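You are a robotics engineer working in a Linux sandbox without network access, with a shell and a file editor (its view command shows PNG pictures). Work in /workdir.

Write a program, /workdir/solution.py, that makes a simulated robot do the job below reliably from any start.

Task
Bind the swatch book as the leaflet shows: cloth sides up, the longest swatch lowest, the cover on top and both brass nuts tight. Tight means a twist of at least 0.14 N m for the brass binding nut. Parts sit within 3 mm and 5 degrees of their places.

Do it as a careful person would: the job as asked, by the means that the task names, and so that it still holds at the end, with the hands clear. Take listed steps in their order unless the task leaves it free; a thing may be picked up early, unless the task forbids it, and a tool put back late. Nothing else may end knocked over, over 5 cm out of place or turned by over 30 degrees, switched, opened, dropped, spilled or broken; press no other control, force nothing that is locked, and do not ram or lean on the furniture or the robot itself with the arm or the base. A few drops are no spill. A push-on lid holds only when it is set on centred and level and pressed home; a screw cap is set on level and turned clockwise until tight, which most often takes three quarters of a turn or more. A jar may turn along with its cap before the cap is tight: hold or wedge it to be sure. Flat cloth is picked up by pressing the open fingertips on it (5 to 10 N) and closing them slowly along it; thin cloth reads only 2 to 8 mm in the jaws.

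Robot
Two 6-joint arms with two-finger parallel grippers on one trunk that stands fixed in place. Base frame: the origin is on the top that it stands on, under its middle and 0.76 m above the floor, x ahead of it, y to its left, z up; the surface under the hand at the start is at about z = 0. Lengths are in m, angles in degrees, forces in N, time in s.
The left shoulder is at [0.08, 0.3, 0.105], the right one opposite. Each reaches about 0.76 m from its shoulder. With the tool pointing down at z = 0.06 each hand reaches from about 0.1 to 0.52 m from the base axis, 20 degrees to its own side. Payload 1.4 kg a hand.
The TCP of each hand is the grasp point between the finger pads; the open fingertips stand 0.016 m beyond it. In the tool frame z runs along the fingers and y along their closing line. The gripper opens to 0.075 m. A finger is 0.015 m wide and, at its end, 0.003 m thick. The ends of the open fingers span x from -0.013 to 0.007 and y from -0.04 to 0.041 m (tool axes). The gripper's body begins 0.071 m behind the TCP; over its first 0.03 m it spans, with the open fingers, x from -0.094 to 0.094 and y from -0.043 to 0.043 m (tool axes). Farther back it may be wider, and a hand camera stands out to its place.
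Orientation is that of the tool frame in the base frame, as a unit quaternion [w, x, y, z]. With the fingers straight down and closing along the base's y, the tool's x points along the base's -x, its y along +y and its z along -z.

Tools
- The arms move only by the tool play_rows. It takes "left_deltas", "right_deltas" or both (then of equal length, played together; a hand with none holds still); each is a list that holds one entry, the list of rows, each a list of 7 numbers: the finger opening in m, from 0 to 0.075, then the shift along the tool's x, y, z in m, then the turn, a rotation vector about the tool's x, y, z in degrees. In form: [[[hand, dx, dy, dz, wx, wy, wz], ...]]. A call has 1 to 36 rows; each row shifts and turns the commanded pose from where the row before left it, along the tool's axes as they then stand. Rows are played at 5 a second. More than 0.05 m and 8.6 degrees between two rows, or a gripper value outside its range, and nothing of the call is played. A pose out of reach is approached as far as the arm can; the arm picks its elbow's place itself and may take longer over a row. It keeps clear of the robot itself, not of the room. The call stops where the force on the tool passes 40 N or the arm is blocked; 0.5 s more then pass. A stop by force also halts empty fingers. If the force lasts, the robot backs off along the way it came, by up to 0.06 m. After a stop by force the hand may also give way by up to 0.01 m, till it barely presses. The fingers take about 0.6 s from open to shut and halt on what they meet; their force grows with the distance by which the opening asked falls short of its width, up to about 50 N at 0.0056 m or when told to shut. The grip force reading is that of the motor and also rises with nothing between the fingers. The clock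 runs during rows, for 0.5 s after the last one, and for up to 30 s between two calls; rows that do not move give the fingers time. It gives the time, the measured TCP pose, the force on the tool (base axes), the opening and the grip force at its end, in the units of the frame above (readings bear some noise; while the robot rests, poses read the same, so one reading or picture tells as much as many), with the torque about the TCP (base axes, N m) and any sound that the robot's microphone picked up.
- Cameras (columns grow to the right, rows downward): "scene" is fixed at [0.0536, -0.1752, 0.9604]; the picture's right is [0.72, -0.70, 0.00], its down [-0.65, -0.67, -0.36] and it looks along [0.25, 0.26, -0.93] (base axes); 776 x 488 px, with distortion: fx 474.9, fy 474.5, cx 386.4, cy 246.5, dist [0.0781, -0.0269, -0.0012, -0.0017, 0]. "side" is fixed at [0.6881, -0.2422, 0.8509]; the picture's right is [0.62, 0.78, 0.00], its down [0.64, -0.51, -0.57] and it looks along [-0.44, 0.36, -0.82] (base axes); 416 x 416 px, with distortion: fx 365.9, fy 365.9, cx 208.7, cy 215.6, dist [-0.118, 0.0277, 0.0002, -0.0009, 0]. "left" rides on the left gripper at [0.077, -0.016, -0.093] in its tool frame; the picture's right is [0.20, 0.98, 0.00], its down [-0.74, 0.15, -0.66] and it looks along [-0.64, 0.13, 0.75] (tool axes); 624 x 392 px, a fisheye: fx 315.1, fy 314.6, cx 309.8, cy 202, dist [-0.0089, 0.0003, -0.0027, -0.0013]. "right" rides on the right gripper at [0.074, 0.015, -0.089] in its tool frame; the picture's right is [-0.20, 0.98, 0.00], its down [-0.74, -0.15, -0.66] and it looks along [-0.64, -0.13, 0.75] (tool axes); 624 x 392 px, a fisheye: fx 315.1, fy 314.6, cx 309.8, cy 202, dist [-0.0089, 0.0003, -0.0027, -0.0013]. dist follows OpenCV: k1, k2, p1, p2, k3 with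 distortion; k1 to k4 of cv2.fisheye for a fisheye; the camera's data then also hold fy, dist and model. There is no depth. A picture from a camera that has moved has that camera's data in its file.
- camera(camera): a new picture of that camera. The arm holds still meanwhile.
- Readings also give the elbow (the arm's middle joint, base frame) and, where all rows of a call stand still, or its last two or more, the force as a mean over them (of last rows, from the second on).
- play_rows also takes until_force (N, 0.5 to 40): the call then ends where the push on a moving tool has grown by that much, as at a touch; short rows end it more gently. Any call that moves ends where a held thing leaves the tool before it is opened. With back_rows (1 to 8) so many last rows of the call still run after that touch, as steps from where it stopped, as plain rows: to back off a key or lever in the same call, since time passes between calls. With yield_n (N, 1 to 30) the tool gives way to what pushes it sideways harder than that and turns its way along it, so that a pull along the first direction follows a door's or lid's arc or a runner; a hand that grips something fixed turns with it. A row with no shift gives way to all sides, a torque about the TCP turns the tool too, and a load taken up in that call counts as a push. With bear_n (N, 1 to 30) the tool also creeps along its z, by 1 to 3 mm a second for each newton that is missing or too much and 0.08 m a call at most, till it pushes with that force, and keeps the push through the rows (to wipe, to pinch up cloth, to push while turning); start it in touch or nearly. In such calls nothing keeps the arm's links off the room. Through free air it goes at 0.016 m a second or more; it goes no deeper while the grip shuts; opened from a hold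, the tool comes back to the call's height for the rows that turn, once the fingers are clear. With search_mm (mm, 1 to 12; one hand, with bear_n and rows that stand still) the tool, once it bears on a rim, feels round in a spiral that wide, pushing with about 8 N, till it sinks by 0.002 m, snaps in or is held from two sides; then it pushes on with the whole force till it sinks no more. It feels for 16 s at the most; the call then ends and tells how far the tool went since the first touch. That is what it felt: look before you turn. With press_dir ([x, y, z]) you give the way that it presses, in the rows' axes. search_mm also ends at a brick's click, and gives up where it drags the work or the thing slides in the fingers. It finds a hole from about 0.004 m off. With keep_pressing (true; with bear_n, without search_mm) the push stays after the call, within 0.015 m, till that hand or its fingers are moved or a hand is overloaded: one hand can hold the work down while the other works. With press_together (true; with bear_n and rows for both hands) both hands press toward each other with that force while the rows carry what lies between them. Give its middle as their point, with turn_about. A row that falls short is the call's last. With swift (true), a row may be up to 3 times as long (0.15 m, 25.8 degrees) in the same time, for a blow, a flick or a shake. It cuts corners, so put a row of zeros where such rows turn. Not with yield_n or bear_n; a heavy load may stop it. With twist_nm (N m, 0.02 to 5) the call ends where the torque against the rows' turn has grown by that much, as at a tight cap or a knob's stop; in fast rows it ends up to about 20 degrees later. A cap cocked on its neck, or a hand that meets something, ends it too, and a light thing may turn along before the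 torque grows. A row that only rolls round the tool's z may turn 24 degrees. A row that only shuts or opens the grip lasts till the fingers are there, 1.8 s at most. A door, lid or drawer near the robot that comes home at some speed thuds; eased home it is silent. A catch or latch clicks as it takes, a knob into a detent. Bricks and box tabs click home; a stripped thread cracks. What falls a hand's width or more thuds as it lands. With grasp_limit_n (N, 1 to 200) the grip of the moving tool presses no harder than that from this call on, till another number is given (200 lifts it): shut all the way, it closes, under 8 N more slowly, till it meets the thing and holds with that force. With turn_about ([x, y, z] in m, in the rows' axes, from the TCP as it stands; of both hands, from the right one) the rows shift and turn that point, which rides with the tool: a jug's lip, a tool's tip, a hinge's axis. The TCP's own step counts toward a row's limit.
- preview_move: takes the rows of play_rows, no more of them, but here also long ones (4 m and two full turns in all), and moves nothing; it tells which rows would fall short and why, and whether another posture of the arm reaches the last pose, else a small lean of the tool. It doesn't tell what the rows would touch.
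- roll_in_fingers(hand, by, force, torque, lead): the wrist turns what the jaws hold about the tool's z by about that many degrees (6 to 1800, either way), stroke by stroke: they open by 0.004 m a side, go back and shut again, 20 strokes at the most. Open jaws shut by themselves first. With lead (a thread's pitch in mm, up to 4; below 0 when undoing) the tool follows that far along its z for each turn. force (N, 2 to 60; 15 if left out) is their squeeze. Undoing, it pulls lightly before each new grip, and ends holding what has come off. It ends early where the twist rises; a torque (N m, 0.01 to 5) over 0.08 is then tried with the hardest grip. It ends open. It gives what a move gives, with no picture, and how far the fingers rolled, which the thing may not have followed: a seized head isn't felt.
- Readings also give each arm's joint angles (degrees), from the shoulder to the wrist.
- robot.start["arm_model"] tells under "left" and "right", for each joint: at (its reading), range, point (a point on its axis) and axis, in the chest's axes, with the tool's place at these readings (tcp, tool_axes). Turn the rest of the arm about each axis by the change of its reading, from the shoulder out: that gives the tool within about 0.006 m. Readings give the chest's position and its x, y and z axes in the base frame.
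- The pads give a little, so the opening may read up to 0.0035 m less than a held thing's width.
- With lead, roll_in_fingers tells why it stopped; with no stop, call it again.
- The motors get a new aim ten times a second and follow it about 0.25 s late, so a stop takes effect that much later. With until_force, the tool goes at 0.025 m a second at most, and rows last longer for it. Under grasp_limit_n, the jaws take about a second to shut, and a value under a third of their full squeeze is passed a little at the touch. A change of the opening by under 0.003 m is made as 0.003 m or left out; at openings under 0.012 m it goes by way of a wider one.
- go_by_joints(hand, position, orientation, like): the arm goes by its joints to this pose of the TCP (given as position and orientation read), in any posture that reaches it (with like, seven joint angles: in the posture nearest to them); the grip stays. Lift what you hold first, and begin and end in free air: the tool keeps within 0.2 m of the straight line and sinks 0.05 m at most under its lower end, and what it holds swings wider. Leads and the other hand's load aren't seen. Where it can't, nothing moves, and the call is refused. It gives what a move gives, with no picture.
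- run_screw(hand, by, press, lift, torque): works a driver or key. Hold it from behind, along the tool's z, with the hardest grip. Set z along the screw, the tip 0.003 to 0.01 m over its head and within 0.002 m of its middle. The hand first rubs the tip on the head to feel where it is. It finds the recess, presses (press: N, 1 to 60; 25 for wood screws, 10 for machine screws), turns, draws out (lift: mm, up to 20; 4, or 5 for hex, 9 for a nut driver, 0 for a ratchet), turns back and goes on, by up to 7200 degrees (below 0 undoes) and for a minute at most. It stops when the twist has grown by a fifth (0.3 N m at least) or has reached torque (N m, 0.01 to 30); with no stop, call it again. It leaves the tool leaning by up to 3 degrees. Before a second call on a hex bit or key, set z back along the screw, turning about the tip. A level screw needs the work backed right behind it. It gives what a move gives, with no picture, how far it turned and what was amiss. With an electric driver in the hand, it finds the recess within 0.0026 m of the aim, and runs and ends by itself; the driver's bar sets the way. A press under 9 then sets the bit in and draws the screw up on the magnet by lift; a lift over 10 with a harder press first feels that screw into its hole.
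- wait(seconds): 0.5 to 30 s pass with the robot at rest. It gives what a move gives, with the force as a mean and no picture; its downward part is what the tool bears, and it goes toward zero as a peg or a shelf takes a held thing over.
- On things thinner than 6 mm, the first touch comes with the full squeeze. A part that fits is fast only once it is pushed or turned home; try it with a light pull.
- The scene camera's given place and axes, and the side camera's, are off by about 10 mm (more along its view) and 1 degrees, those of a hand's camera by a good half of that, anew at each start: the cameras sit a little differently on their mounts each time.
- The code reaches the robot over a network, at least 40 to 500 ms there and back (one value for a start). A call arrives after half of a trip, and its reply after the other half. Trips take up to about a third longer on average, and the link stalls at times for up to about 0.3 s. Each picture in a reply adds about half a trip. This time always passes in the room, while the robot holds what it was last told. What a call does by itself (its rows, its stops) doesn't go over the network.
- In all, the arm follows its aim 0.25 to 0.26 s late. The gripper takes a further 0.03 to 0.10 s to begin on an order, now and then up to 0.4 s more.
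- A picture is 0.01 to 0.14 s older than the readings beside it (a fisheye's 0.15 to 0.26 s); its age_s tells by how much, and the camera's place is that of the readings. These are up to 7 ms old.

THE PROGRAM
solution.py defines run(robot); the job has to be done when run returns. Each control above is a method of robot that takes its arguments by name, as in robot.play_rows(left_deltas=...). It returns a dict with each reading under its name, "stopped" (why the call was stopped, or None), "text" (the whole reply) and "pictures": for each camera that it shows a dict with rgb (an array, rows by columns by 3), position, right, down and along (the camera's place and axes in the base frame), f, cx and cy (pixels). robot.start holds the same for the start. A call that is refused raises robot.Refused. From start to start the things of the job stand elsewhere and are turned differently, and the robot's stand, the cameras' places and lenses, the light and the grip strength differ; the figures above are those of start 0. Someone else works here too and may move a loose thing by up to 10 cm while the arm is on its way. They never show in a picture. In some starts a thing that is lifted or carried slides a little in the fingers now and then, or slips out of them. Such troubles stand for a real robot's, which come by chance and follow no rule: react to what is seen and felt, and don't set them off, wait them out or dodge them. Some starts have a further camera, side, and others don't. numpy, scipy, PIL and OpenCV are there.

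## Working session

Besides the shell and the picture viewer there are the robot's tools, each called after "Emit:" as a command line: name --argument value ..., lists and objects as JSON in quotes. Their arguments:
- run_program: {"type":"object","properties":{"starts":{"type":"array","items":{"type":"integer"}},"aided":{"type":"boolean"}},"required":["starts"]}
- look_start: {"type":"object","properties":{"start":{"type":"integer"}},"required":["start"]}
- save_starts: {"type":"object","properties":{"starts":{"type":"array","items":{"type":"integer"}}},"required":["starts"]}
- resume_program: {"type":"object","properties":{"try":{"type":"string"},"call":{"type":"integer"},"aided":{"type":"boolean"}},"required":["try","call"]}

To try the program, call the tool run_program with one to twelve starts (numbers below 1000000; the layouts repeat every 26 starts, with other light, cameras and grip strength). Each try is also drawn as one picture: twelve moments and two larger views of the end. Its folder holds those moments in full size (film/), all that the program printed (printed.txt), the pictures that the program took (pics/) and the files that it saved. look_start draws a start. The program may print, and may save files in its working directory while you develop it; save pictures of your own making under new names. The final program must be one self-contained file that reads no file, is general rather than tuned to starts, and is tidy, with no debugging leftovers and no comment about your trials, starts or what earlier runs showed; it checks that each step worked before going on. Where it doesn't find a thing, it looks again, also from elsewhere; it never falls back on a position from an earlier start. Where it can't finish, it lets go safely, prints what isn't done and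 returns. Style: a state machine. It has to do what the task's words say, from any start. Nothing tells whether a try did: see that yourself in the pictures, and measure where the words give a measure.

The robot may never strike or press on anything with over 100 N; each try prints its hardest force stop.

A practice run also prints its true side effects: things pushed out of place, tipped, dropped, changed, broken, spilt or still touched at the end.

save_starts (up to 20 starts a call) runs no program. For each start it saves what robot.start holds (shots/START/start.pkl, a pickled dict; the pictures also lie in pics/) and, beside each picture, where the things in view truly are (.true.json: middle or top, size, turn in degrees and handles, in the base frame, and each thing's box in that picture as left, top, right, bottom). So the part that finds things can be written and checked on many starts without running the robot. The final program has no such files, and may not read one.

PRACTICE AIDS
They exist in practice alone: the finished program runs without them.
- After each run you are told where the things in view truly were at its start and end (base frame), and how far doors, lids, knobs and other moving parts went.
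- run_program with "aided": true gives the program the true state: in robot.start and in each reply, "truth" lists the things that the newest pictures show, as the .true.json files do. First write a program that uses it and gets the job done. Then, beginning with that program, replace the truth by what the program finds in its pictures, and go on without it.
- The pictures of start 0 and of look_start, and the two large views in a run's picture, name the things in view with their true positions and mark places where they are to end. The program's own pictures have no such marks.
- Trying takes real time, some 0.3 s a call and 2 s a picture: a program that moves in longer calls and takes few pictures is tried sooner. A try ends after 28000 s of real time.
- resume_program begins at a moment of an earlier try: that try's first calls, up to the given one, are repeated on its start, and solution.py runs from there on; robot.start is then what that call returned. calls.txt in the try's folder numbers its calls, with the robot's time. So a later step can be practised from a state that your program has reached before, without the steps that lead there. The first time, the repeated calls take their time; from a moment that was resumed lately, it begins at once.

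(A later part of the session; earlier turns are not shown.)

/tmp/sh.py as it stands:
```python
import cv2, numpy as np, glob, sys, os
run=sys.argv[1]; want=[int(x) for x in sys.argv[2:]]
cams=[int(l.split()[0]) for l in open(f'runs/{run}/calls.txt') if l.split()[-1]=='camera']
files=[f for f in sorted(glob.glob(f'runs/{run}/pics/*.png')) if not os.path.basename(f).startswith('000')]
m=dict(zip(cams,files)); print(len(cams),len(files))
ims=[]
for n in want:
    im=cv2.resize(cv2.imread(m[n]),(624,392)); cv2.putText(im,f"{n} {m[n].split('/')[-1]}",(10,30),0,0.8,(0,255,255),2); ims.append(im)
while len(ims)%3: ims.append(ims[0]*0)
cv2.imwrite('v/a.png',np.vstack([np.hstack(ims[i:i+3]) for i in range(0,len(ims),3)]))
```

```bash
cd /workdir; for d in runs/033_*; do echo $d; grep -E "VIEW|NEG" $d/log.txt | awk '{ if ($1=="VIEW") printf "%s%s%s:%s(%s) ", ($2==0?"| ":""), substr($3,1,1),$2,substr($4,1,1),$5; else if ($3=="True") printf "NEGFAIL "}'; echo; done; grep -h NEG runs/033_*/log.txt | awk '{print $2,$4}' | sort -k1,1 -k2,2n | awk '$1!=l{n=0} {l=$1; if(n++<8) printf "%s:%s ",$1,$2}'; echo; grep -n "" runs/033_start193/log.txt | sed -n '/\[1\]/,$p' | cut -c1-200 | head -90
```

```text
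runs/033_start175
| l0:T(0.5) l1:T(0.5) | l0:T(0.5) l1:T(-0.5) | l0:T(-0.5) l1:T(0.5) | l0:T(0.5) l1:T(0.5) | l0:T(0.5) l1:T(-0.5) | l0:T(-0.5) l1:T(0.5) | l0:T(-0.5) l1:T(-0.5) | l0:T(-0.5) l1:T(-0.5) | l0:F(-0.5) l1:T(-0.5) 
runs/033_start178
| r0:T(1.5) r1:T(0.5) | l0:T(0.5) l1:T(0.5) | l0:T(0.5) l1:T(0.5) | r0:T(-0.5) r1:T(0.5) | l0:T(0.5) l1:T(0.5) | l0:T(0.5) l1:T(0.5) | r0:T(-0.5) r1:T(0.5) | l0:T(0.5) l1:T(-0.5) | l0:T(-1.5) l1:T(-0.5) 
runs/033_start181
| r0:T(-0.5) r1:T(0.5) | l0:T(0.5) l1:T(0.5) | l0:T(-0.5) l1:T(-0.5) | r0:T(-0.5) r1:T(0.5) | l0:T(0.5) l1:T(-0.5) | l0:T(0.5) l1:T(0.5) | r0:T(-0.5) r1:T(0.5) | l0:T(-0.5) l1:T(-0.5) | l0:T(-0.5) l1:T(-0.5) 
runs/033_start184
| l0:T(0.5) l1:T(-0.5) | l0:T(-0.5) l1:T(-0.5) | l0:T(0.5) l1:T(0.5) | l0:T(0.5) l1:T(0.5) | l0:T(-0.5) l1:T(-0.5) | l0:T(-0.5) l1:T(-0.5) | l0:T(-0.5) l1:T(-0.5) | l0:T(-0.5) l1:T(-0.5) | l0:T(-0.5) l1:T(-0.5) 
runs/033_start191
| r0:T(-0.5) r1:F(0.5) | l0:T(0.5) l1:T(0.5) | l0:T(-0.5) l1:T(0.5) | r0:T(-0.5) r1:T(0.5) | l0:T(-0.5) l1:T(-0.5) | r0:T(0.5) r1:T(0.5) | r0:T(-0.5) r1:T(-0.5) | l0:T(-0.5) l1:T(-0.5) | l0:T(-0.5) l1:T(-0.5) 
runs/033_start193
| r0:T(-0.5) r1:T(0.5) | l0:F(-9.5) NEGFAIL l1:F(-10.5) NEGFAIL | l0:F(-8.5) NEGFAIL l1:F(-10.5) NEGFAIL | l0:F(-9.5) l1:F(-10.5) NEGFAIL | l0:F(-8.5) NEGFAIL l1:F(-10.5) NEGFAIL | l0:F(-8.5) NEGFAIL l1:F(-11.5) NEGFAIL | l0:F(-9.5) NEGFAIL l1:F(-10.5) NEGFAIL | l0:F(-9.5) NEGFAIL l1:F(-11.5) NEGFAIL | l0:F(-9.5) l1:F(-10.5) NEGFAIL | l0:F(-8.5) NEGFAIL l1:F(-10.5) NEGFAIL | l0:F(-10.5) NEGFAIL l1:F(-10.5) NEGFAIL | l0:F(-9.5) l1:F(-10.5) NEGFAIL | l0:F(-9.5) NEGFAIL l1:F(-10.5) NEGFAIL | l0:F(-10.5) l1:F(-10.5) NEGFAIL | l0:F(-9.5) NEGFAIL l1:F(-10.5) NEGFAIL | l0:F(-9.5) NEGFAIL l1:F(-10.5) NEGFAIL | l0:F(-9.5) NEGFAIL l1:F(-10.5) NEGFAIL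 | l0:F(-9.5) NEGFAIL l1:F(-10.5) NEGFAIL | l0:F(-9.5) l1:F(-10.5) NEGFAIL | l0:F(-10.5) l1:F(-10.5) NEGFAIL | l0:F(-9.5) l1:F(-10.5) NEGFAIL | l0:F(-9.5) l1:F(-11.5) NEGFAIL | l0:F(-8.5) l1:F(-11.5) NEGFAIL | l0:F(-10.5) l1:F(-10.5) NEGFAIL | l0:F(-8.5) l1:F(-10.5) NEGFAIL | l0:F(-9.5) NEGFAIL l1:F(-10.5) NEGFAIL | l0:F(-9.5) NEGFAIL l1:F(-11.5) NEGFAIL | l0:F(-8.5) NEGFAIL l1:F(-10.5) NEGFAIL | l0:F(-9.5) NEGFAIL l1:F(-10.5) NEGFAIL | l0:F(-9.5) NEGFAIL l1:F(-10.5) NEGFAIL | l0:F(-10.5) NEGFAIL l1:F(-11.5) NEGFAIL | l0:F(-8.5) NEGFAIL l1:F(-10.5) NEGFAIL | l0:F(-9.5) NEGFAIL l1:F(-11.5) NEGFAIL | l0:F(-9.5) l1:F(-10.5) NEGFAIL | l0:F(-8.5) NEGFAIL l1:F(-10.5) NEGFAIL 
0:-6.5 0:-6.5 0:-6.5 0:-5.5 0:-5.5 0:-5.5 0:-5.5 0:-5.5 1:-2.5 1:-2.5 1:-2.5 1:-2.5 1:-2.5 1:-2.5 1:-2.5 1:-2.5 
47: 186.4 #67 choose [1] right
48:    plan left (199.3 385.8 17.0 yaw -84.5 tilt 0.0 0.0) R 0 via stopover over 0
49: 186.4 #72 approach [1] right
50:    seen 97@(369,373,17,-84) 163@(196,387,19,-84)
51:    measure (201.5 341.5 15.4 yaw -84.5 tilt 0.0 0.0) spine:18/18 near:47/47 far:45/47 hole 0:13/20 hole 1:20/20 end:14/14 TRUE(201 340 15 yaw -86 tilt 0)
52:    plan left (197.2 386.3 17.4 yaw -84.5 tilt 0.0 0.0) R 0 via stopover over 0
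53: 207.3 #79 grasp [1] left
54:    measure (201.9 342.3 15.1 yaw -84.5 tilt 0.0 0.0) spine:18/18 near:47/47 far:42/43 hole 0:16/20 hole 1:17/20 end:2/2 TRUE(201 340 15 yaw -86 tilt 0)
55:    settled [1.0 0.2 -1.0 | 0.0 0.2 -0.1] trim [-0.04 -0.14  0.04  0.15 -0.12  0.05]
56: 218.9 #84 set_down [1] left
57:    held  [-1.5 0.2 0.3 | 0.5 0.3 -0.3] at [-222.6 -77.3 71.0 | -0.0 -0.2 4.3] spine:18/18 near:37/38 far:25/26 hole 0:9/20 hole 1:15/20 end:3/3 op 54.2 TRUE(198 339 88 yaw -86 tilt 0)
58:    held  [-1.6 0.1 -0.1 | -0.4 0.4 -0.2] at [29.6 -201.2 59.7 | -1.0 0.1 74.9] spine:16/18 near:38/38 far:26/26 hole 0:16/20 hole 1:13/20 end:3/3 op 54.2 TRUE(122 117 74 yaw -15 tilt 1)
59:    seen 163@(76,134,7,-14)
60: 240.3 #95 choose [1] left
61:    plan left (76.1 133.7 7.0 yaw -13.6 tilt 0.2 0.9) S 0  over 0
62: 240.3 #96 approach [1] left
63:    seen 162@(75,132,6,-14)
64:    measure (118.9 121.2 2.9 yaw -13.6 tilt 0.0 0.0) spine:18/18 near:47/47 far:47/47 hole 0:20/20 hole 1:11/20 end:14/14 TRUE(120 120 2 yaw -15 tilt 0)
65:    plan left (75.2 131.7 4.9 yaw -13.6 tilt 0.0 0.0) S 0  over 0
66: 249.0 #99 grasp [1] left
67:    measure (119.1 120.1 2.4 yaw -13.5 tilt 0.0 0.0) spine:3/3 near:44/44 far:47/47 hole 0:18/20 hole 1:18/20 end:13/14 TRUE(120 120 2 yaw -15 tilt 0)
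68:    settled [1.0 -0.6 -2.6 | 0.5 0.0 -0.1] trim [ 0.39  0.28  0.31 -0.44  0.35  0.26]
69: 260.3 #106 line_up [1] left
70:    held  [0.8 0.3 -2.3 | 0.3 -0.0 -0.3] at [30.1 -206.0 65.7 | -0.3 0.2 74.7] spine:3/3 near:24/25 far:37/38 hole 0:13/20 hole 1:15/20 end:12/14 op 54.0 TRUE(117 118 82 yaw -15 tilt 0)
71:    held  [0.8 0.3 -2.1 | 0.0 -0.0 -0.3] at [-14.5 40.6 60.2 | -0.5 0.4 -0.2] spine:3/3 near:24/24 far:37/38 hole 0:14/20 hole 1:14/20 end:14/14 op 54.0 TRUE(322 134 77 yaw -90 tilt 0)
72:    book (279.7 162.9 0.0 yaw -89.9 tilt 0.0 0.0) back [-0.1 -0.7 0.0 | 0.0 0.0 0.1] | post 0:28/32 post 1:30/32 BACK(280 111 yaw -90)
73: 266.9 #110 thread [1] left
74:    ! 111 play_rows {} heard: thud / stopped in row 5 (left hand): the held thing left the tool; the commanded pose is now the measured one
75:  SETBACK the left arm was stopped: stopped in row 5 (left hand): the held thing left the tool; the commanded pose is now the measured one
76: 269.2 #111 recover [1] left
77: 271.6 #113 inspect [1] left
78:    book (279.7 162.9 0.0 yaw -89.9 tilt 0.0 0.0) back [-1.2 0.3 0.0 | 0.0 0.0 0.3] | post 0:21/32 post 1:27/32 BACK(280 111 yaw -90)
79:    flat False spine:15/18 near:47/47 far:1/47 hole 0:5/20 hole 1:4/20 end:1/14 [-1.8 -1.4 -0.1 | -0.0 0.1 -0.1] TRUE(322 129 16 yaw -94 tilt 3)
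80:    VIEW 0 left False -9.5
81:    flat True spine:12/18 near:44/44 far:3/44 hole 0:7/20 hole 1:7/20 end:0/14 [-2.5 -1.2 -0.1 | -0.0 0.1 -0.1] TRUE(455 359 15 yaw -86 tilt 0)
82:    NEG 0 True -1.5
83:    book (279.9 163.3 0.0 yaw -89.6 tilt 0.0 0.0) back [-0.4 -0.2 0.0 | 0.0 0.0 0.2] | post 0:32/32 post 1:30/32 BACK(280 111 yaw -90)
84:    flat False spine:3/18 near:46/47 far:5/47 hole 0:8/20 hole 1:10/20 end:9/14 [-0.4 -0.0 -0.3 | -0.0 0.1 0.1] TRUE(322 129 16 yaw -94 tilt 3)
85:    VIEW 1 left False -10.5
86:    flat True spine:1/18 near:43/44 far:2/44 hole 0:7/20 hole 1:9/20 end:0/14 [0.3 -1.2 -0.1 | 0.0 -0.0 -0.0] TRUE(455 359 15 yaw -86 tilt 0)
87:    NEG 1 True -1.5
88: 277.1 #117 inspect [1] left
89:    book (280.0 163.3 0.0 yaw -89.7 tilt 0.0 0.0) back [-0.2 -0.5 0.0 | 0.0 0.0 0.3] | post 0:22/32 post 1:23/32 BACK(280 111 yaw -90)
90:    flat False spine:15/18 near:47/47 far:6/47 hole 0:8/20 hole 1:3/20 end:4/14 [-1.9 -1.3 0.1 | 0.0 -0.2 -0.3] TRUE(322 129 16 yaw -94 tilt 3)
91:    book (280.1 163.3 0.0 yaw -89.7 tilt 0.0 0.0) back [-0.1 -0.5 0.0 | 0.0 0.0 0.1] | post 0:28/32 post 1:29/32 BACK(280 111 yaw -90)
92:    flat False spine:3/18 near:47/47 far:9/47 hole 0:6/20 hole 1:14/20 end:9/14 [-0.4 -0.0 -0.3 | -0.0 0.2 -0.0] TRUE(322 129 16 yaw -94 tilt 3)
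93:    seen 87@(387,116,16,-102) 118@(463,-80,22,-88)
94: 285.0 #121 press [1] left
95: 297.2 #124 inspect [1] left
96:    book (280.0 163.3 0.0 yaw -89.7 tilt 0.0 0.0) back [0.1 -0.2 0.0 | 0.0 0.0 -0.2] | post 0:20/32 post 1:29/32 BACK(280 111 yaw -90)
97:    flat False spine:15/18 near:47/47 far:1/47 hole 0:3/20 hole 1:5/20 end:0/14 [-1.9 -1.5 -0.2 | -0.0 0.2 0.1] TRUE(322 129 16 yaw -94 tilt 3)
98:    VIEW 0 left False -8.5
99:    flat True spine:14/18 near:44/44 far:4/44 hole 0:6/20 hole 1:7/20 end:1/14 [-2.6 -1.2 -0.2 | -0.0 0.1 0.1] TRUE(455 359 15 yaw -86 tilt 0)
100:    NEG 0 True -1.5
101:    book (280.2 163.4 0.0 yaw -89.7 tilt 0.0 0.0) back [-0.4 -0.2 0.0 | 0.0 0.0 0.2] | post 0:29/32 post 1:30/32 BACK(280 111 yaw -90)
102:    flat False spine:3/18 near:47/47 far:6/47 hole 0:6/20 hole 1:12/20 end:9/14 [-0.2 -0.0 -0.3 | -0.0 0.2 0.1] TRUE(322 129 16 yaw -94 tilt 3)
103:    VIEW 1 left False -10.5
104:    flat True spine:1/18 near:43/44 far:1/44 hole 0:5/20 hole 1:9/20 end:0/14 [0.1 -1.2 -0.1 | 0.0 0.0 0.0] TRUE(455 359 15 yaw -86 tilt 0)
105:    NEG 1 True -1.5
106: 303.2 #128 inspect [1] left
107:    book (280.1 163.5 0.0 yaw -89.7 tilt 0.0 0.0) back [-0.0 -0.1 0.0 | 0.0 0.0 0.1] | post 0:26/32 post 1:29/32 BACK(280 111 yaw -90)
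108:    flat False spine:14/18 near:47/47 far:3/47 hole 0:7/20 hole 1:6/20 end:2/14 [-1.8 -1.3 0.1 | 0.0 -0.2 -0.2] TRUE(322 129 16 yaw -94 tilt 3)
109:    book (280.2 163.6 0.0 yaw -89.7 tilt 0.0 0.0) back [-0.6 -0.3 0.0 | 0.0 0.0 0.1] | post 0:30/32 post 1:29/32 BACK(280 111 yaw -90)
110:    flat False spine:3/18 near:47/47 far:8/47 hole 0:5/20 hole 1:5/20 end:9/14 [-0.3 -0.1 -0.4 | -0.0 0.1 0.1] TRUE(322 129 16 yaw -94 tilt 3)
111:    seen 86@(387,117,16,-102) 118@(458,-75,25,-87)
112: 311.0 #132 press [1] left
113: 323.2 #135 inspect [1] left
114:    book (280.2 163.6 0.0 yaw -89.7 tilt 0.0 0.0) back [0.0 -0.5 0.0 | 0.0 0.0 0.1] | post 0:26/32 post 1:28/32 BACK(280 111 yaw -90)
115:    flat False spine:15/18 near:47/47 far:3/47 hole 0:5/20 hole 1:3/20 end:2/14 [-2.0 -1.4 -0.0 | 0.0 -0.1 -0.1] TRUE(322 129 16 yaw -94 tilt 3)
116:    VIEW 0 left False -9.5
117:    flat False spine:0/18 near:44/44 far:4/44 hole 0:3/20 hole 1:3/20 end:8/14 [0.7 -1.0 0.2 | -0.0 -0.2 -0.2] TRUE(455 359 15 yaw -86 tilt 0)
118:    NEG 0 False -6.5
119:    book (280.2 163.6 0.0 yaw -89.7 tilt 0.0 0.0) back [-0.4 -0.6 0.0 | 0.0 0.0 0.2] | post 0:28/32 post 1:30/32 BACK(280 111 yaw -90)
120:    flat False spine:4/18 near:47/47 far:5/47 hole 0:5/20 hole 1:10/20 end:9/14 [-0.3 -0.0 -0.4 | -0.1 0.2 0.1] TRUE(322 129 16 yaw -94 tilt 3)
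121:    VIEW 1 left False -10.5
122:    flat True spine:1/18 near:44/44 far:2/44 hole 0:6/20 hole 1:7/20 end:1/14 [0.6 -1.1 -0.2 | -0.0 -0.0 -0.0] TRUE(455 359 15 yaw -86 tilt 0)
123:    NEG 1 True -2.5
124: 328.9 #139 inspect [1] left
125:    book (280.2 163.7 0.0 yaw -89.7 tilt 0.0 0.0) back [-0.1 -0.3 0.0 | 0.0 0.0 0.3] | post 0:21/32 post 1:32/32 BACK(280 111 yaw -90)
126:    flat False spine:16/18 near:47/47 far:0/47 hole 0:4/20 hole 1:5/20 end:3/14 [-1.8 -1.5 -0.2 | 0.0 0.2 -0.4] TRUE(322 129 16 yaw -94 tilt 3)
127:    book (280.2 163.7 0.0 yaw -89.7 tilt 0.0 0.0) back [-0.4 0.5 0.0 | 0.0 0.0 -0.6] | post 0:31/32 post 1:30/32 BACK(280 111 yaw -90)
128:    flat False spine:0/18 near:46/47 far:2/47 hole 0:9/20 hole 1:10/20 end:8/14 [0.2 0.6 -0.3 | 0.0 0.2 0.2] TRUE(322 129 16 yaw -94 tilt 3)
129:    seen 109@(304,-101,21,-87)
130: 336.8 #143 press [1] left
131: 349.3 #146 inspect [1] left
132:    book (280.2 163.7 0.0 yaw -89.7 tilt 0.0 0.0) back [0.1 -0.4 0.0 | 0.0 0.0 -0.0] | post 0:24/32 post 1:29/32 BACK(280 111 yaw -90)
133:    flat False spine:12/18 near:47/47 far:1/47 hole 0:6/20 hole 1:3/20 end:0/14 [-1.9 -1.5 -0.1 | -0.0 0.1 -0.1] TRUE(322 129 16 yaw -94 tilt 3)
134:    VIEW 0 left False -8.5
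135:    flat True spine:11/18 near:44/44 far:3/44 hole 0:7/20 hole 1:7/20 end:0/14 [-2.6 -1.2 -0.1 | -0.0 0.0 -0.1] TRUE(455 359 15 yaw -86 tilt 0)
136:    NEG 0 True -1.5
```

View /workdir/runs/033_start193/film.png

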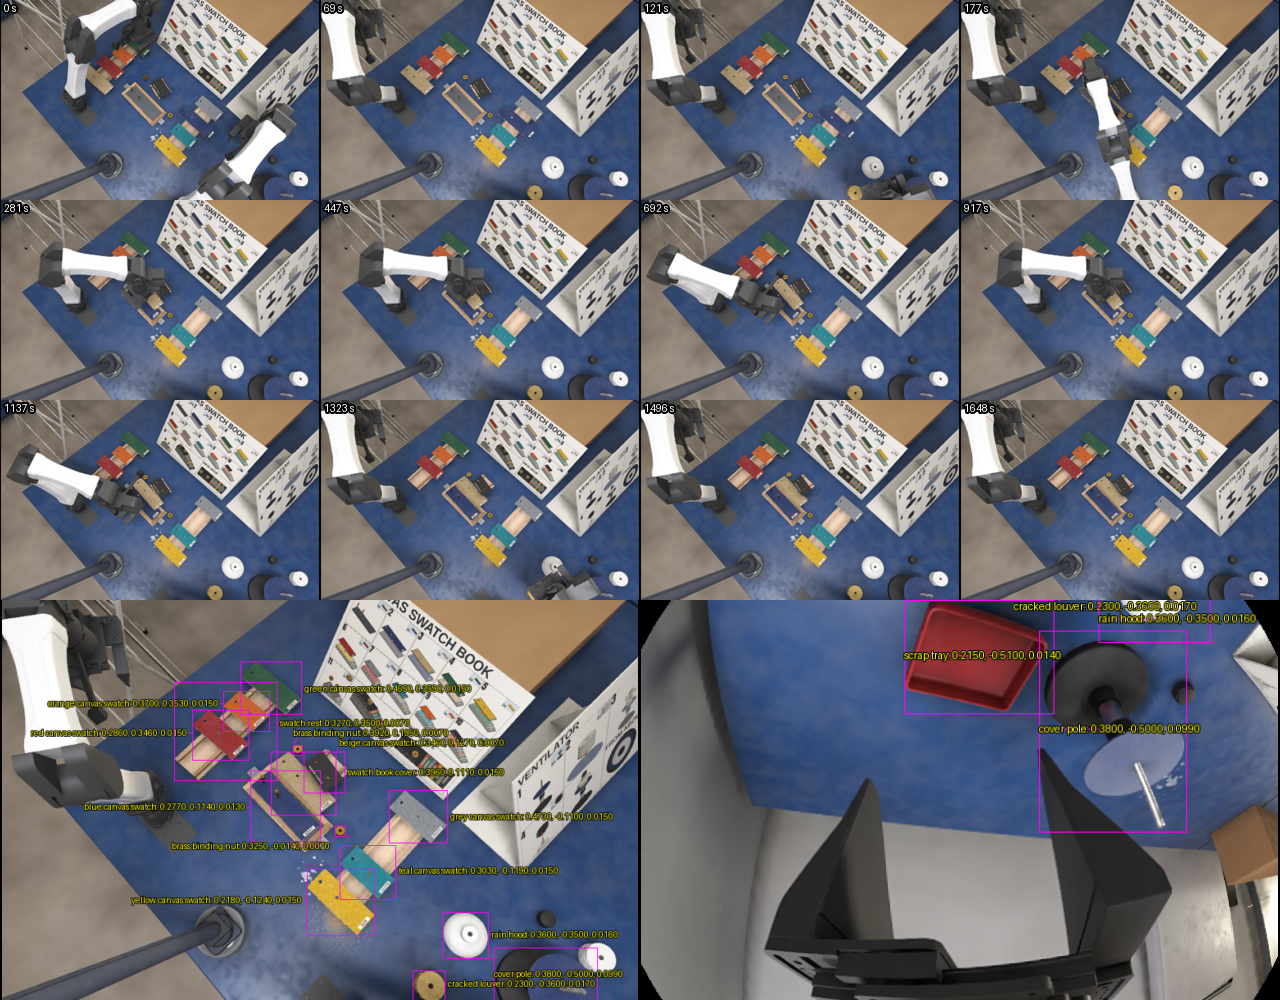

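```bash
cd /workdir; grep -n "" runs/033_start193/log.txt | sed -n '/SETBACK it is not in its place/,$p' | grep -vE "flat |VIEW|NEG|book \(|inspect|press \[" | cut -c1-200 | head -70; python3 /tmp/sh.py 033_start193 $(awk '$2>270 && $4=="camera"{print $1}' runs/033_start193/calls.txt | head -3)
```

```text
688:  SETBACK it is not in its place
689:  SETBACK it is not in its place
690:1144.4 #484 recover [1] left
691:    seen 
692:1147.7 #487 choose [1] left
693:    plan left (323.8 175.7 19.4 yaw -93.4 tilt 1.2 1.1) S 0  over 0
694:1147.7 #488 approach [1] left
695:    seen 162@(326,177,20,-93) 85@(386,121,19,-101)
696:    measure (323.2 132.4 17.2 yaw -93.2 tilt 3.1 -0.2) spine:16/18 near:46/47 far:47/47 hole 0:4/20 hole 1:11/20 end:14/14 TRUE(322 129 16 yaw -94 tilt 3)
697:    plan left (325.7 177.3 19.2 yaw -93.2 tilt 3.1 -0.2) S 0  over 0
698:1153.7 #491 grasp [1] left
699:    measure (322.0 129.3 15.9 yaw -93.2 tilt 0.0 0.0) spine:4/4 near:44/44 far:47/47 hole 0:15/20 hole 1:18/20 end:13/14 TRUE(322 129 16 yaw -93 tilt 3)
700:    settled [-0.8 1.4 -5.4 | -0.6 -0.7 -0.3] trim [ 0.29  1.44  0.01 -0.3   0.6  -0.05]
701:  SETBACK the fingers did not close on it
702:1165.9 #497 recover [1] left
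703:    seen 86@(395,120,19,-99)
704:1169.7 #500 choose [1] left
705:    plan left (452.3 406.0 17.0 yaw -85.0 tilt 0.0 0.0) S 0  over 0
706:1169.7 #501 approach [1] left
707:    seen 131@(284,373,15,-85) 151@(453,399,16,-85) 96@(371,365,16,-85)
708:    seen 152@(452,401,15,-85)
709:  SETBACK it is not where it was seen
710:1177.5 #505 recover [1] left
711:    seen 154@(453,401,15,-85)
712:1181.0 #508 choose [1] left
713:1181.0 #508 survey [1] left
714:    seen 142@(215,-83,19,-87) 109@(300,-92,19,-87) 118@(463,-74,23,-86) 0@(321,-5,18,0)
715:    seen 85@(391,126,19,-99)
716:    seen 146@(345,176,6,-90) 0@(390,199,11,0)
717:    seen 131@(282,376,12,-85) 98@(368,367,14,-85) 152@(448,402,16,-84)
718:    seen 
719:    seen 98@(368,365,13,-85) 144@(346,172,4,-89) 131@(282,375,13,-85) 148@(438,395,24,-85)
720:    seen 0@(389,194,12,-0)
721:    seen 
722:    seen 
723:    seen 
724:    seen 
725:    seen 
726:  SETBACK it is not to be seen
727:1256.5 #532 recover [1] right
728:    seen 
729:1264.3 #535 choose [1] right
730:1264.3 #535 survey [1] right
731:    seen 142@(216,-80,21,-87) 109@(301,-91,20,-87) 118@(463,-72,24,-86) 0@(327,-8,10,0)
732:    seen 
733:    seen 146@(345,179,8,-90) 86@(395,123,15,-98) 0@(390,201,12,0)
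734:    seen 99@(368,368,12,-85) 132@(281,377,11,-85)
735:    seen 152@(449,402,17,-86)
736:    seen 132@(282,376,12,-85) 147@(435,396,24,-85)
737:    seen 136@(343,174,7,-91) 86@(394,119,14,-97)
738:    seen 
739:    seen 
740:    seen 
741:    seen 
742:    seen 
743:  SETBACK it is not to be seen
744:1338.8 #559 recover [1] right
745:    seen 
746:1345.5 #562 choose [1] right
747:1345.5 #562 survey [1] right
748:    seen 143@(215,-81,19,-87) 110@(301,-91,18,-86) 118@(462,-73,24,-86) 0@(324,-7,13,0)
749:    seen 
750:    seen 144@(345,178,8,-89) 86@(393,124,16,-98) 0@(389,201,12,0)
751:    seen 99@(367,368,14,-85) 132@(281,376,12,-85) 152@(449,403,16,-85)
752:    seen 
753:    seen 131@(281,375,14,-85)
754:    seen 0@(386,194,16,-0)
755:    seen 
756:    seen 
757:    seen 
248 248
```

View /workdir/v/a.png

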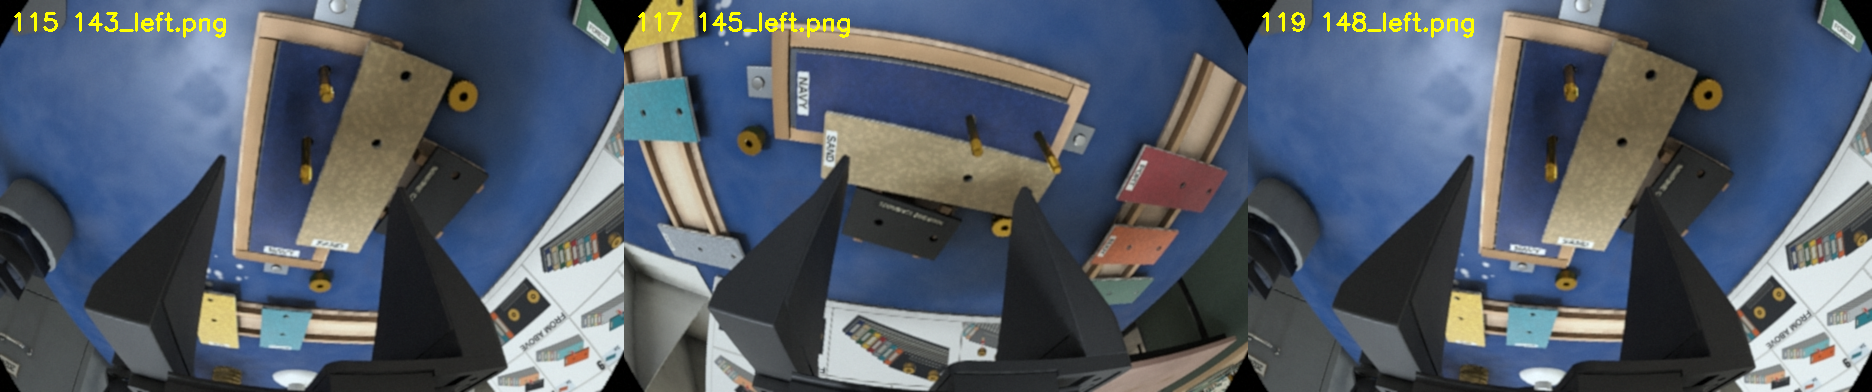

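```bash
cd /workdir; grep -n "" runs/033_start191/log.txt | sed -n '/choose \[1\]/,/DONE/p;/line_up \[4\]/,/DONE/p' | grep -vE "flat |VIEW|NEG|book \(|seen *$" | cut -c1-175 | head -130
```

```text
39: 141.2 #52 choose [1] right
40:    plan left (189.1 366.3 17.0 yaw -98.5 tilt 0.0 0.0) R -8 via stopover over 0
41: 141.2 #57 approach [1] right
42:    seen 98@(350,309,13,-100) 164@(189,367,16,-99)
43:    measure (182.3 322.2 14.9 yaw -98.9 tilt 0.0 0.0) spine:18/18 near:47/47 far:46/47 hole 0:19/20 hole 1:20/20 end:14/14 TRUE(184 321 15 yaw -100 tilt 0)
44:    plan left (189.2 366.7 16.9 yaw -98.9 tilt 0.0 0.0) R -8 via stopover over 0
45: 163.0 #67 grasp [1] left
46:    measure (182.0 321.9 14.9 yaw -99.2 tilt 0.0 0.0) spine:18/18 near:44/44 far:34/40 hole 0:16/20 hole 1:17/20 end:0/0 TRUE(184 321 15 yaw -100 tilt 0)
47:    settled [0.9 -0.5 0.1 | 0.0 0.1 -0.0] trim [-0.11  0.07 -0.06  0.25 -0.12 -0.24]
48: 180.6 #73 set_down [1] left
49:    held  [-0.1 0.1 0.7 | -0.9 0.6 0.1] at [-252.5 -87.5 71.8 | -1.0 0.4 -9.6] spine:5/5 near:34/34 far:20/25 hole 0:15/20 hole 1:17/20 end:0/0 op 54.4 TRUE(184 321 89 yaw 
50:    held  [-0.2 0.0 0.6 | -1.3 0.5 0.1] at [-40.9 -117.3 59.3 | -0.6 -0.0 -74.8] spine:6/7 near:33/34 far:25/26 hole 0:15/20 hole 1:17/20 end:0/0 op 54.4 TRUE(118 143 76 ya
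51:    seen nan@(163,153,5,-164)
52: 198.5 #83 choose [1] left
53:    plan left (163.3 152.1 4.0 yaw -164.3 tilt 0.0 0.0) S 0  over 0
54: 198.5 #84 approach [1] left
55:    seen 164@(164,151,5,-164)
56:    measure (121.3 139.5 2.3 yaw -164.1 tilt 0.0 0.0) spine:15/18 near:47/47 far:47/47 hole 0:17/20 hole 1:18/20 end:14/14 TRUE(121 142 2 yaw -165 tilt 0)
57:    plan right (164.6 151.9 4.3 yaw -164.1 tilt 0.0 0.0) R 8  over 0
58: 207.4 #91 approach [1] left
59:    seen 112@(160,157,7,-164)
62: 229.6 #97 recover [1] right
64: 232.6 #100 choose [1] right
65:    plan left (440.8 323.8 17.0 yaw -98.6 tilt 0.0 0.0) S 0  over 0
66: 232.6 #101 approach [1] right
67:    seen 153@(442,318,15,-99) 128@(274,334,18,-99)
68:    seen 154@(442,320,15,-99) 86@(421,104,16,-80) 164@(172,156,3,-164)
69: 252.1 #106 choose [1] left
70:    plan left (172.2 156.1 17.0 yaw -163.7 tilt 0.0 0.0) S 8  over 0
71: 252.1 #108 approach [1] left
72:    seen 163@(164,152,4,-164)
73:    measure (121.4 139.7 2.2 yaw -163.8 tilt 0.0 0.0) spine:7/18 near:47/47 far:47/47 hole 0:17/20 hole 1:20/20 end:14/14 TRUE(121 142 2 yaw -165 tilt 0)
74:    plan right (164.6 152.3 4.2 yaw -163.8 tilt 0.0 0.0) R 8  over 0
75: 258.0 #115 approach [1] left
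76:    seen 112@(160,157,7,-164)
79: 281.8 #121 recover [1] right
81: 285.3 #124 choose [1] right
82: 285.3 #124 survey [1] right
83:    seen 118@(419,-94,23,-65) 110@(270,-173,21,-65)
84:    seen 86@(416,99,17,-78)
85:    seen nan@(168,151,1,-163) 153@(442,322,14,-99) 0@(387,168,7,-0) 0@(538,366,8,0)
86:    seen 98@(355,308,11,-99) 132@(273,338,12,-99)
88:    seen 98@(354,307,13,-99) 0@(385,168,7,0)
89:    seen nan@(166,150,4,-164) 131@(272,334,14,-99)
91:    seen 141@(176,-199,20,-66)
92:    seen 140@(181,-199,21,-66)
93:    seen 162@(157,133,11,-165)
94: 370.0 #148 choose [1] right
95:    plan left (157.3 133.5 17.0 yaw -165.3 tilt 0.0 0.0) S 0  over 0
96: 370.0 #149 approach [1] right
97:    seen 108@(164,151,5,-164)
98:    seen 90@(166,152,5,-164)
100: 384.6 #154 recover [1] left
102: 387.7 #157 choose [1] left
103:    plan left (442.3 322.4 17.0 yaw -98.5 tilt 0.0 0.0) S 0  over 0
104: 387.7 #158 approach [1] left
105:    seen 153@(442,320,15,-98) 128@(274,334,18,-98)
106:    seen 155@(442,320,15,-98) 98@(353,304,15,-98) 86@(420,96,12,-78)
108: 396.6 #162 recover [1] left
109:    seen 85@(421,104,17,-79)
110: 400.3 #165 choose [1] left
111: 400.3 #165 survey [1] left
112:    seen 140@(188,-192,25,-65) 108@(271,-171,23,-65) 118@(418,-91,24,-65)
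114:    seen 163@(167,152,2,-163) 85@(417,105,18,-79) 0@(386,170,9,0)
115: 414.8 #171 choose [1] left
116:    plan left (166.9 152.2 17.0 yaw -163.5 tilt 0.0 0.0) S 0  over 0
117: 414.8 #172 approach [1] left
118:    seen 163@(165,152,5,-164) 142@(189,-191,22,-66)
119:    measure (121.8 139.7 2.3 yaw -163.8 tilt 0.0 0.0) spine:17/18 near:47/47 far:47/47 hole 0:20/20 hole 1:20/20 end:14/14 TRUE(121 142 2 yaw -165 tilt 0)
120:    plan left (165.0 152.2 4.3 yaw -163.8 tilt 0.0 0.0) S 0 via stopover over 0
121: 420.3 #184 grasp [1] left
122:    measure (122.5 139.7 2.3 yaw -163.5 tilt 0.0 0.0) spine:18/18 near:47/47 far:47/47 hole 0:9/20 hole 1:12/20 end:14/14 TRUE(121 142 2 yaw -165 tilt 0)
123:    settled [0.2 -0.3 -2.3 | -0.1 0.1 -0.0] trim [ 0.42 -0.03  0.37 -0.57 -0.2   0.4 ]
124: 433.9 #191 set_down [1] left
125:    held  [2.2 -0.2 -1.7 | -0.1 -0.3 -0.7] at [-39.4 -115.4 64.5 | -0.1 -0.5 -75.6] spine:18/18 near:27/27 far:32/32 hole 0:17/20 hole 1:16/20 end:0/0 op 54.4 TRUE(119 141
126:    held  [2.3 -0.1 -1.8 | -0.1 -0.2 -0.8] at [-13.3 -132.1 57.8 | -0.4 0.1 0.0] spine:13/18 near:27/27 far:32/32 hole 0:14/20 hole 1:12/20 end:0/0 op 54.4 TRUE(147 82 73 
127:    seen 164@(146,124,5,-89) 86@(417,98,17,-79)
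128: 446.0 #201 choose [1] left
129:    plan left (146.2 124.3 5.3 yaw -88.7 tilt 1.3 0.5) S 0  over 0
130: 446.0 #202 approach [1] left
131:    seen 164@(147,124,5,-88) 87@(418,99,16,-79)
132:    measure (147.5 78.8 2.3 yaw -88.5 tilt 0.0 0.0) spine:18/18 near:47/47 far:47/47 hole 0:20/20 hole 1:20/20 end:14/14 TRUE(146 82 2 yaw -90 tilt 0)
133:    plan left (146.3 123.8 4.3 yaw -88.5 tilt 0.0 0.0) S 0  over 0
134: 449.8 #205 grasp [1] left
135:    measure (145.8 76.0 2.6 yaw -88.8 tilt 0.0 0.0) spine:0/0 near:39/39 far:43/43 hole 0:0/0 hole 1:14/20 end:14/14 TRUE(146 82 2 yaw -90 tilt 0)
136:    settled [-0.4 -1.1 -2.7 | 0.1 -0.3 -0.0] trim [ 0.28  0.15  0.37 -0.51 -0.03  0.19]
137: 461.0 #212 line_up [1] left
138:    held  [-0.3 -0.1 -1.9 | 0.1 -0.1 0.1] at [-10.8 -136.7 64.9 | -0.3 -0.2 0.0] spine:0/0 near:29/29 far:35/36 hole 0:0/0 hole 1:14/20 end:14/14 op 54.0 TRUE(144 80 80 ya
139:    held  [-0.3 -0.0 -1.9 | 0.0 -0.1 0.1] at [2.4 -50.3 61.2 | -0.2 0.1 -0.2] spine:0/0 near:29/29 far:36/36 hole 0:0/0 hole 1:13/20 end:14/14 op 54.0 TRUE(230 68 77 yaw -
141: 464.9 #216 thread [1] left
142:    held  [-0.3 -0.1 -1.8 | 0.2 -0.0 0.1] at [1.5 -0.2 44.1 | 0.3 -0.2 0.1] spine:0/0 near:29/29 far:36/36 hole 0:0/0 hole 1:12/20 end:14/14 op 54.0 TRUE(280 68 61 yaw -90
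144:    settled [-0.2 -0.1 0.7 | 0.3 -0.2 0.0] trim [ 0.19 -0.33  0.41 -0.21  0.07  0.18]
145:    held  [-0.4 -0.0 -1.9 | 0.1 -0.0 0.1] at [0.3 -0.1 35.6 | -0.0 -0.1 -0.1] spine:0/0 near:28/29 far:36/36 hole 0:0/0 hole 1:12/20 end:13/14 op 54.0 TRUE(281 70 52 yaw -
146: 475.0 #224 lay_down [1] left
147: 479.4 #227 inspect [1] left
158:    DONE the swatch of 164 mm
235: 618.8 #309 line_up [4] left
236:    held  [1.0 0.1 -0.3 | -0.3 0.9 -0.1] at [-222.1 -6.3 57.6 | -0.6 0.9 -10.2] spine:6/6 near:22/22 far:22/28 hole 0:15/20 hole 1:19/20 end:12/14 op 54.4 TRUE(267 307 88 
237:    ! 311 play_rows {} stopped in row 11 (left hand): the held thing left the tool; the commanded pose is now the measured one
238:  SETBACK the left arm was stopped: stopped in row 11 (left hand): the held thing left the tool; the commanded pose is now the measured one
239: 622.9 #311 recover [4] left
240:    seen 86@(417,98,18,-78)
241: 625.1 #314 choose [4] left
242:    plan right (409.3 -102.5 17.0 yaw -67.8 tilt 0.0 0.0) R 8  over 0
243: 625.1 #315 approach [4] left
244:    seen 109@(264,-174,16,-66) 120@(417,-99,14,-66)
245:    seen 109@(267,-173,20,-64) 119@(417,-99,17,-66)
247: 643.5 #320 recover [4] right
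249: 646.7 #323 choose [4] right
250: 646.7 #323 survey [4] right
251:    seen 108@(272,-169,20,-65) 118@(419,-90,22,-65)
253:    seen nan@(222,126,-3,-88) 86@(416,103,12,-78) 0@(382,172,8,0)
254:    seen 98@(351,308,10,-98) 0@(532,367,7,-0)
256:    seen 97@(348,307,15,-98)
257:    seen 0@(383,169,4,-0)
261:    seen 130@(215,115,-0,-89)
262: 729.7 #347 choose [4] right
263:    plan left (215.4 115.1 17.0 yaw -89.4 tilt 0.0 0.0) S 0  over 0
264: 729.7 #348 approach [4] right
265:    seen 130@(222,128,8,-88) 86@(417,96,16,-79)
266:    measure (222.6 99.9 7.6 yaw -88.3 tilt -11.0 -0.2) spine:12/12 near:36/36 far:35/37 hole 0:20/20 hole 1:18/20 end:9/14 TRUE(221 102 8 yaw -90 tilt 13)
267:    plan left (221.4 128.4 9.5 yaw -88.3 tilt -11.0 -0.2) S 0  over 0
268: 738.3 #351 slide_clear [4] left
269: 752.0 #355 choose [4] left
270:    plan left (172.4 118.6 4.0 yaw -88.3 tilt 0.0 0.0) S 0  over 0
271: 752.0 #356 approach [4] left
272:    seen 130@(219,129,11,-89)
273: 754.6 #358 choose [4] left
274:    plan left (219.0 128.9 10.6 yaw -88.6 tilt -8.9 0.0) S 0  over 0
275: 754.6 #359 approach [4] left
```

```bash
cd /workdir; grep -n "" runs/033_start191/log.txt | sed -n '275,330p' | sed -n '1,/line_up/p' | grep -vE "flat |VIEW|NEG|book \(|seen *$" | cut -c1-175; grep -n "" runs/033_start178/log.txt | sed -n '/SETBACK/,/line_up/p' | grep -vE "flat |VIEW|NEG|book \(|seen *$" | cut -c1-175 | head -30; ls dev/ dev/bank 2>/dev/null | tr '\n' ' ' | cut -c1-900; ls shots | wc -l; ls shots/0 shots/0/pics 2>/dev/null | head -20; df -h /workdir | tail -1
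```

```text
275: 754.6 #359 approach [4] left
276:    seen 130@(220,129,10,-88) 84@(396,109,30,-78)
277:    measure (221.3 99.9 7.3 yaw -88.5 tilt -10.4 -0.2) spine:18/18 near:37/37 far:37/37 hole 0:17/20 hole 1:18/20 end:11/14 TRUE(218 101 8 yaw -90 tilt 12)
278:    plan left (220.1 128.4 9.2 yaw -88.5 tilt -10.4 -0.2) S 0  over 0
279: 757.7 #362 slide_clear [4] left
280: 771.6 #366 choose [4] left
281:    plan left (171.1 118.6 4.0 yaw -88.5 tilt 0.0 0.0) S 0  over 0
282: 771.6 #367 approach [4] left
283:    seen 130@(214,128,10,-88)
284: 774.0 #369 choose [4] left
285:    plan left (214.2 128.0 10.4 yaw -88.3 tilt -7.0 -0.4) S 0  over 0
286: 774.0 #370 approach [4] left
287:    seen 130@(215,127,9,-88)
288:    measure (216.4 98.6 6.6 yaw -88.4 tilt -10.2 -0.1) spine:18/18 near:37/37 far:37/37 hole 0:16/20 hole 1:19/20 end:13/14 TRUE(213 100 7 yaw -90 tilt 11)
289:    plan left (215.2 127.1 8.5 yaw -88.4 tilt -10.2 -0.1) S 0  over 0
290: 777.5 #373 slide_clear [4] left
291: 791.5 #377 choose [4] left
292:    plan left (166.2 136.8 4.0 yaw -88.4 tilt 0.0 0.0) S 0  over 0
293: 791.5 #378 approach [4] left
294:    seen 130@(211,130,10,-88)
295: 793.9 #380 choose [4] left
296:    plan left (211.1 129.6 9.8 yaw -88.3 tilt -1.8 -0.8) S 0  over 0
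297: 793.9 #381 approach [4] left
298:    seen 131@(212,128,6,-88) 83@(394,110,32,-76)
299:    measure (214.3 97.9 4.2 yaw -88.2 tilt -5.9 -0.2) spine:18/18 near:37/37 far:37/37 hole 0:20/20 hole 1:18/20 end:14/14 TRUE(210 101 5 yaw -90 tilt 6)
300:    plan left (213.2 126.4 6.2 yaw -88.2 tilt -5.9 -0.2) S 0  over 0
301: 797.3 #384 grasp [4] left
302:    measure (214.6 94.3 4.9 yaw -88.0 tilt -5.9 -0.1) spine:4/4 near:34/34 far:37/37 hole 0:14/20 hole 1:20/20 end:9/14 TRUE(210 101 5 yaw -90 tilt 6)
303:    settled [0.1 1.7 -5.7 | -0.6 0.3 -0.1] trim [-0.1  -0.14  0.61 -0.64 -0.22 -0.49]
304:  SETBACK the fingers did not close on it
305: 810.4 #390 recover [4] left
306:    seen 86@(419,98,16,-78)
307: 816.0 #393 choose [4] left
308:    plan right (419.0 -89.9 17.0 yaw -65.3 tilt 0.0 0.0) R 8  over 0
309: 816.0 #394 approach [4] left
310:    seen 119@(417,-98,14,-66) 109@(263,-173,16,-65) 86@(417,48,35,-79)
311:    seen 109@(267,-173,19,-64) 119@(417,-98,15,-66)
313: 834.5 #399 recover [4] right
314:    seen 109@(268,-173,19,-65) 119@(418,-99,15,-66)
315: 837.7 #402 choose [4] right
316: 837.7 #402 survey [4] right
317:    seen 118@(423,-89,20,-64) 109@(275,-170,18,-64)
318:    seen 87@(414,104,17,-76)
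319:    seen 130@(214,125,1,-87) 0@(530,370,6,-0) 0@(382,171,7,0)
320: 860.5 #409 choose [4] left
321:    plan left (214.0 125.4 17.0 yaw -87.5 tilt 0.0 0.0) S 0  over 0
322: 860.5 #410 approach [4] left
323:    seen 130@(216,124,8,-88) 86@(420,97,15,-78)
324:    measure (216.7 96.1 5.8 yaw -87.9 tilt -7.1 -1.2) spine:18/18 near:37/37 far:36/37 hole 0:20/20 hole 1:16/20 end:12/14 TRUE(212 100 5 yaw -90 tilt 7)
325:    plan left (215.5 124.5 8.2 yaw -87.9 tilt -7.1 -1.2) S 0  over 0
326: 866.3 #413 slide_clear [4] left
327: 880.4 #417 choose [4] left
328:    plan left (166.4 114.7 4.0 yaw -87.9 tilt 0.0 0.0) S 0  over 0
329: 880.4 #418 approach [4] left
330:    seen 130@(213,124,3,-88)
199:  SETBACK the left arm was stopped: stopped in row 8 (left hand): the held thing left the tool; the commanded pose is now the measured one
200: 502.2 #219 recover [5] left
201: 506.3 #221 inspect [5] left
212:    DONE the swatch of 120 mm
213: 513.0 #225 choose [6] left
214:    plan right (283.6 -201.3 17.2 yaw -82.8 tilt 0.6 0.8) R 8  over 0
215: 513.0 #226 approach [6] left
216:    seen 109@(282,-201,20,-83)
217:    measure (284.3 -220.9 15.6 yaw -83.1 tilt 0.0 0.0) spine:18/18 near:31/31 far:31/31 hole 0:12/20 hole 1:8/20 end:13/14 TRUE(287 -220 15 yaw -83 tilt 0)
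218:    plan right (282.3 -203.5 17.6 yaw -83.1 tilt 0.0 0.0) R 8  over 0
219: 527.7 #230 grasp [6] right
220:    measure (283.7 -219.8 15.2 yaw -83.3 tilt 0.0 0.0) spine:18/18 near:30/31 far:31/31 hole 0:11/20 hole 1:20/20 end:14/14 TRUE(287 -220 15 yaw -83 tilt 0)
221:    settled [0.9 0.2 0.3 | 0.0 0.0 0.0] trim [ 0.07  0.01 -0.13  0.09 -0.18  0.3 ]
222: 541.0 #236 line_up [6] right
dev/: bank bank.py base.py cal1.py cal2.py cal3.pkl cal3.py coll.py cover.py dbg.py ed.py exp_1.py exp_2.py exp_3.py exp_4.py exp_5.py exp_head.py fing.py fit0.py fr.py geo.py lenient.py lib.py log.py mock.py mont.py mount.py moves.py off.py plan0.py plan1.py reach.py src_029 src_031 strip.py sv.py t1.py t10.py t11.py t12.py t13.py t14.py t15.py t16.py t17.py t18.py t19.py t2.py t20.py t21.py t22.py t23.py t24.py t25.py t26.py t27.py t28.py t29.py t3.py t30.py t31.py t32.py t33.py t34.py t35.py t36.py t37.py t38.py t3b.py t4.py t40.py t41.py t42.py t43.py t44.py t45.py t46.py t47.py t48.py t5.py t50.py t51.py t52.py t53.py t54.py t55.py t56.py t57.py t58.py t5b.py t6.py t7.py t8.py t9.py  dev/bank: 015_start0.pkl 015_start1.pkl 015_start12.pkl 015_start18.pkl 015_start2.pkl 015_start21.pkl 015_start24.pkl 015_start25.pkl 015_start4.pkl 015_start5.pkl 015_start7.pkl 015_start9.pkl 
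26
shots/0:
pics
start.pkl

shots/0/pics:
000_left.json
000_left.png
000_left.true.json
000_right.json
000_right.png
000_right.true.json
000_scene.json
000_scene.png
000_scene.true.json
000_side.json
000_side.png
000_side.true.json
/dev/vda        252G  5.1G   77G   7% /
```

Emit:
save_starts --starts '[182,183,184,185,186,187,188,189,190,191,192,193]'

```text
shots/182: start.pkl, pics/000_scene.true.json, pics/000_right.true.json, pics/000_left.true.json, pics/000_side.true.json
shots/183: start.pkl, pics/000_scene.true.json, pics/000_right.true.json, pics/000_left.true.json, pics/000_side.true.json
shots/184: start.pkl, pics/000_scene.true.json, pics/000_right.true.json, pics/000_left.true.json, pics/000_side.true.json
shots/185: start.pkl, pics/000_scene.true.json, pics/000_right.true.json, pics/000_left.true.json, pics/000_side.true.json
shots/186: start.pkl, pics/000_scene.true.json, pics/000_right.true.json, pics/000_left.true.json, pics/000_side.true.json
shots/187: start.pkl, pics/000_scene.true.json, pics/000_right.true.json, pics/000_left.true.json, pics/000_side.true.json
shots/188: start.pkl, pics/000_scene.true.json, pics/000_right.true.json, pics/000_left.true.json, pics/000_side.true.json
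shots/189: start.pkl, pics/000_scene.true.json, pics/000_right.true.json, pics/000_left.true.json, pics/000_side.true.json
shots/190: start.pkl, pics/000_scene.true.json, pics/000_right.true.json, pics/000_left.true.json, pics/000_side.true.json
shots/191: start.pkl, pics/000_scene.true.json, pics/000_right.true.json, pics/000_left.true.json, pics/000_side.true.json
shots/192: start.pkl, pics/000_scene.true.json, pics/000_right.true.json, pics/000_left.true.json, pics/000_side.true.json
shots/193: start.pkl, pics/000_scene.true.json, pics/000_right.true.json, pics/000_left.true.json, pics/000_side.true.json
```

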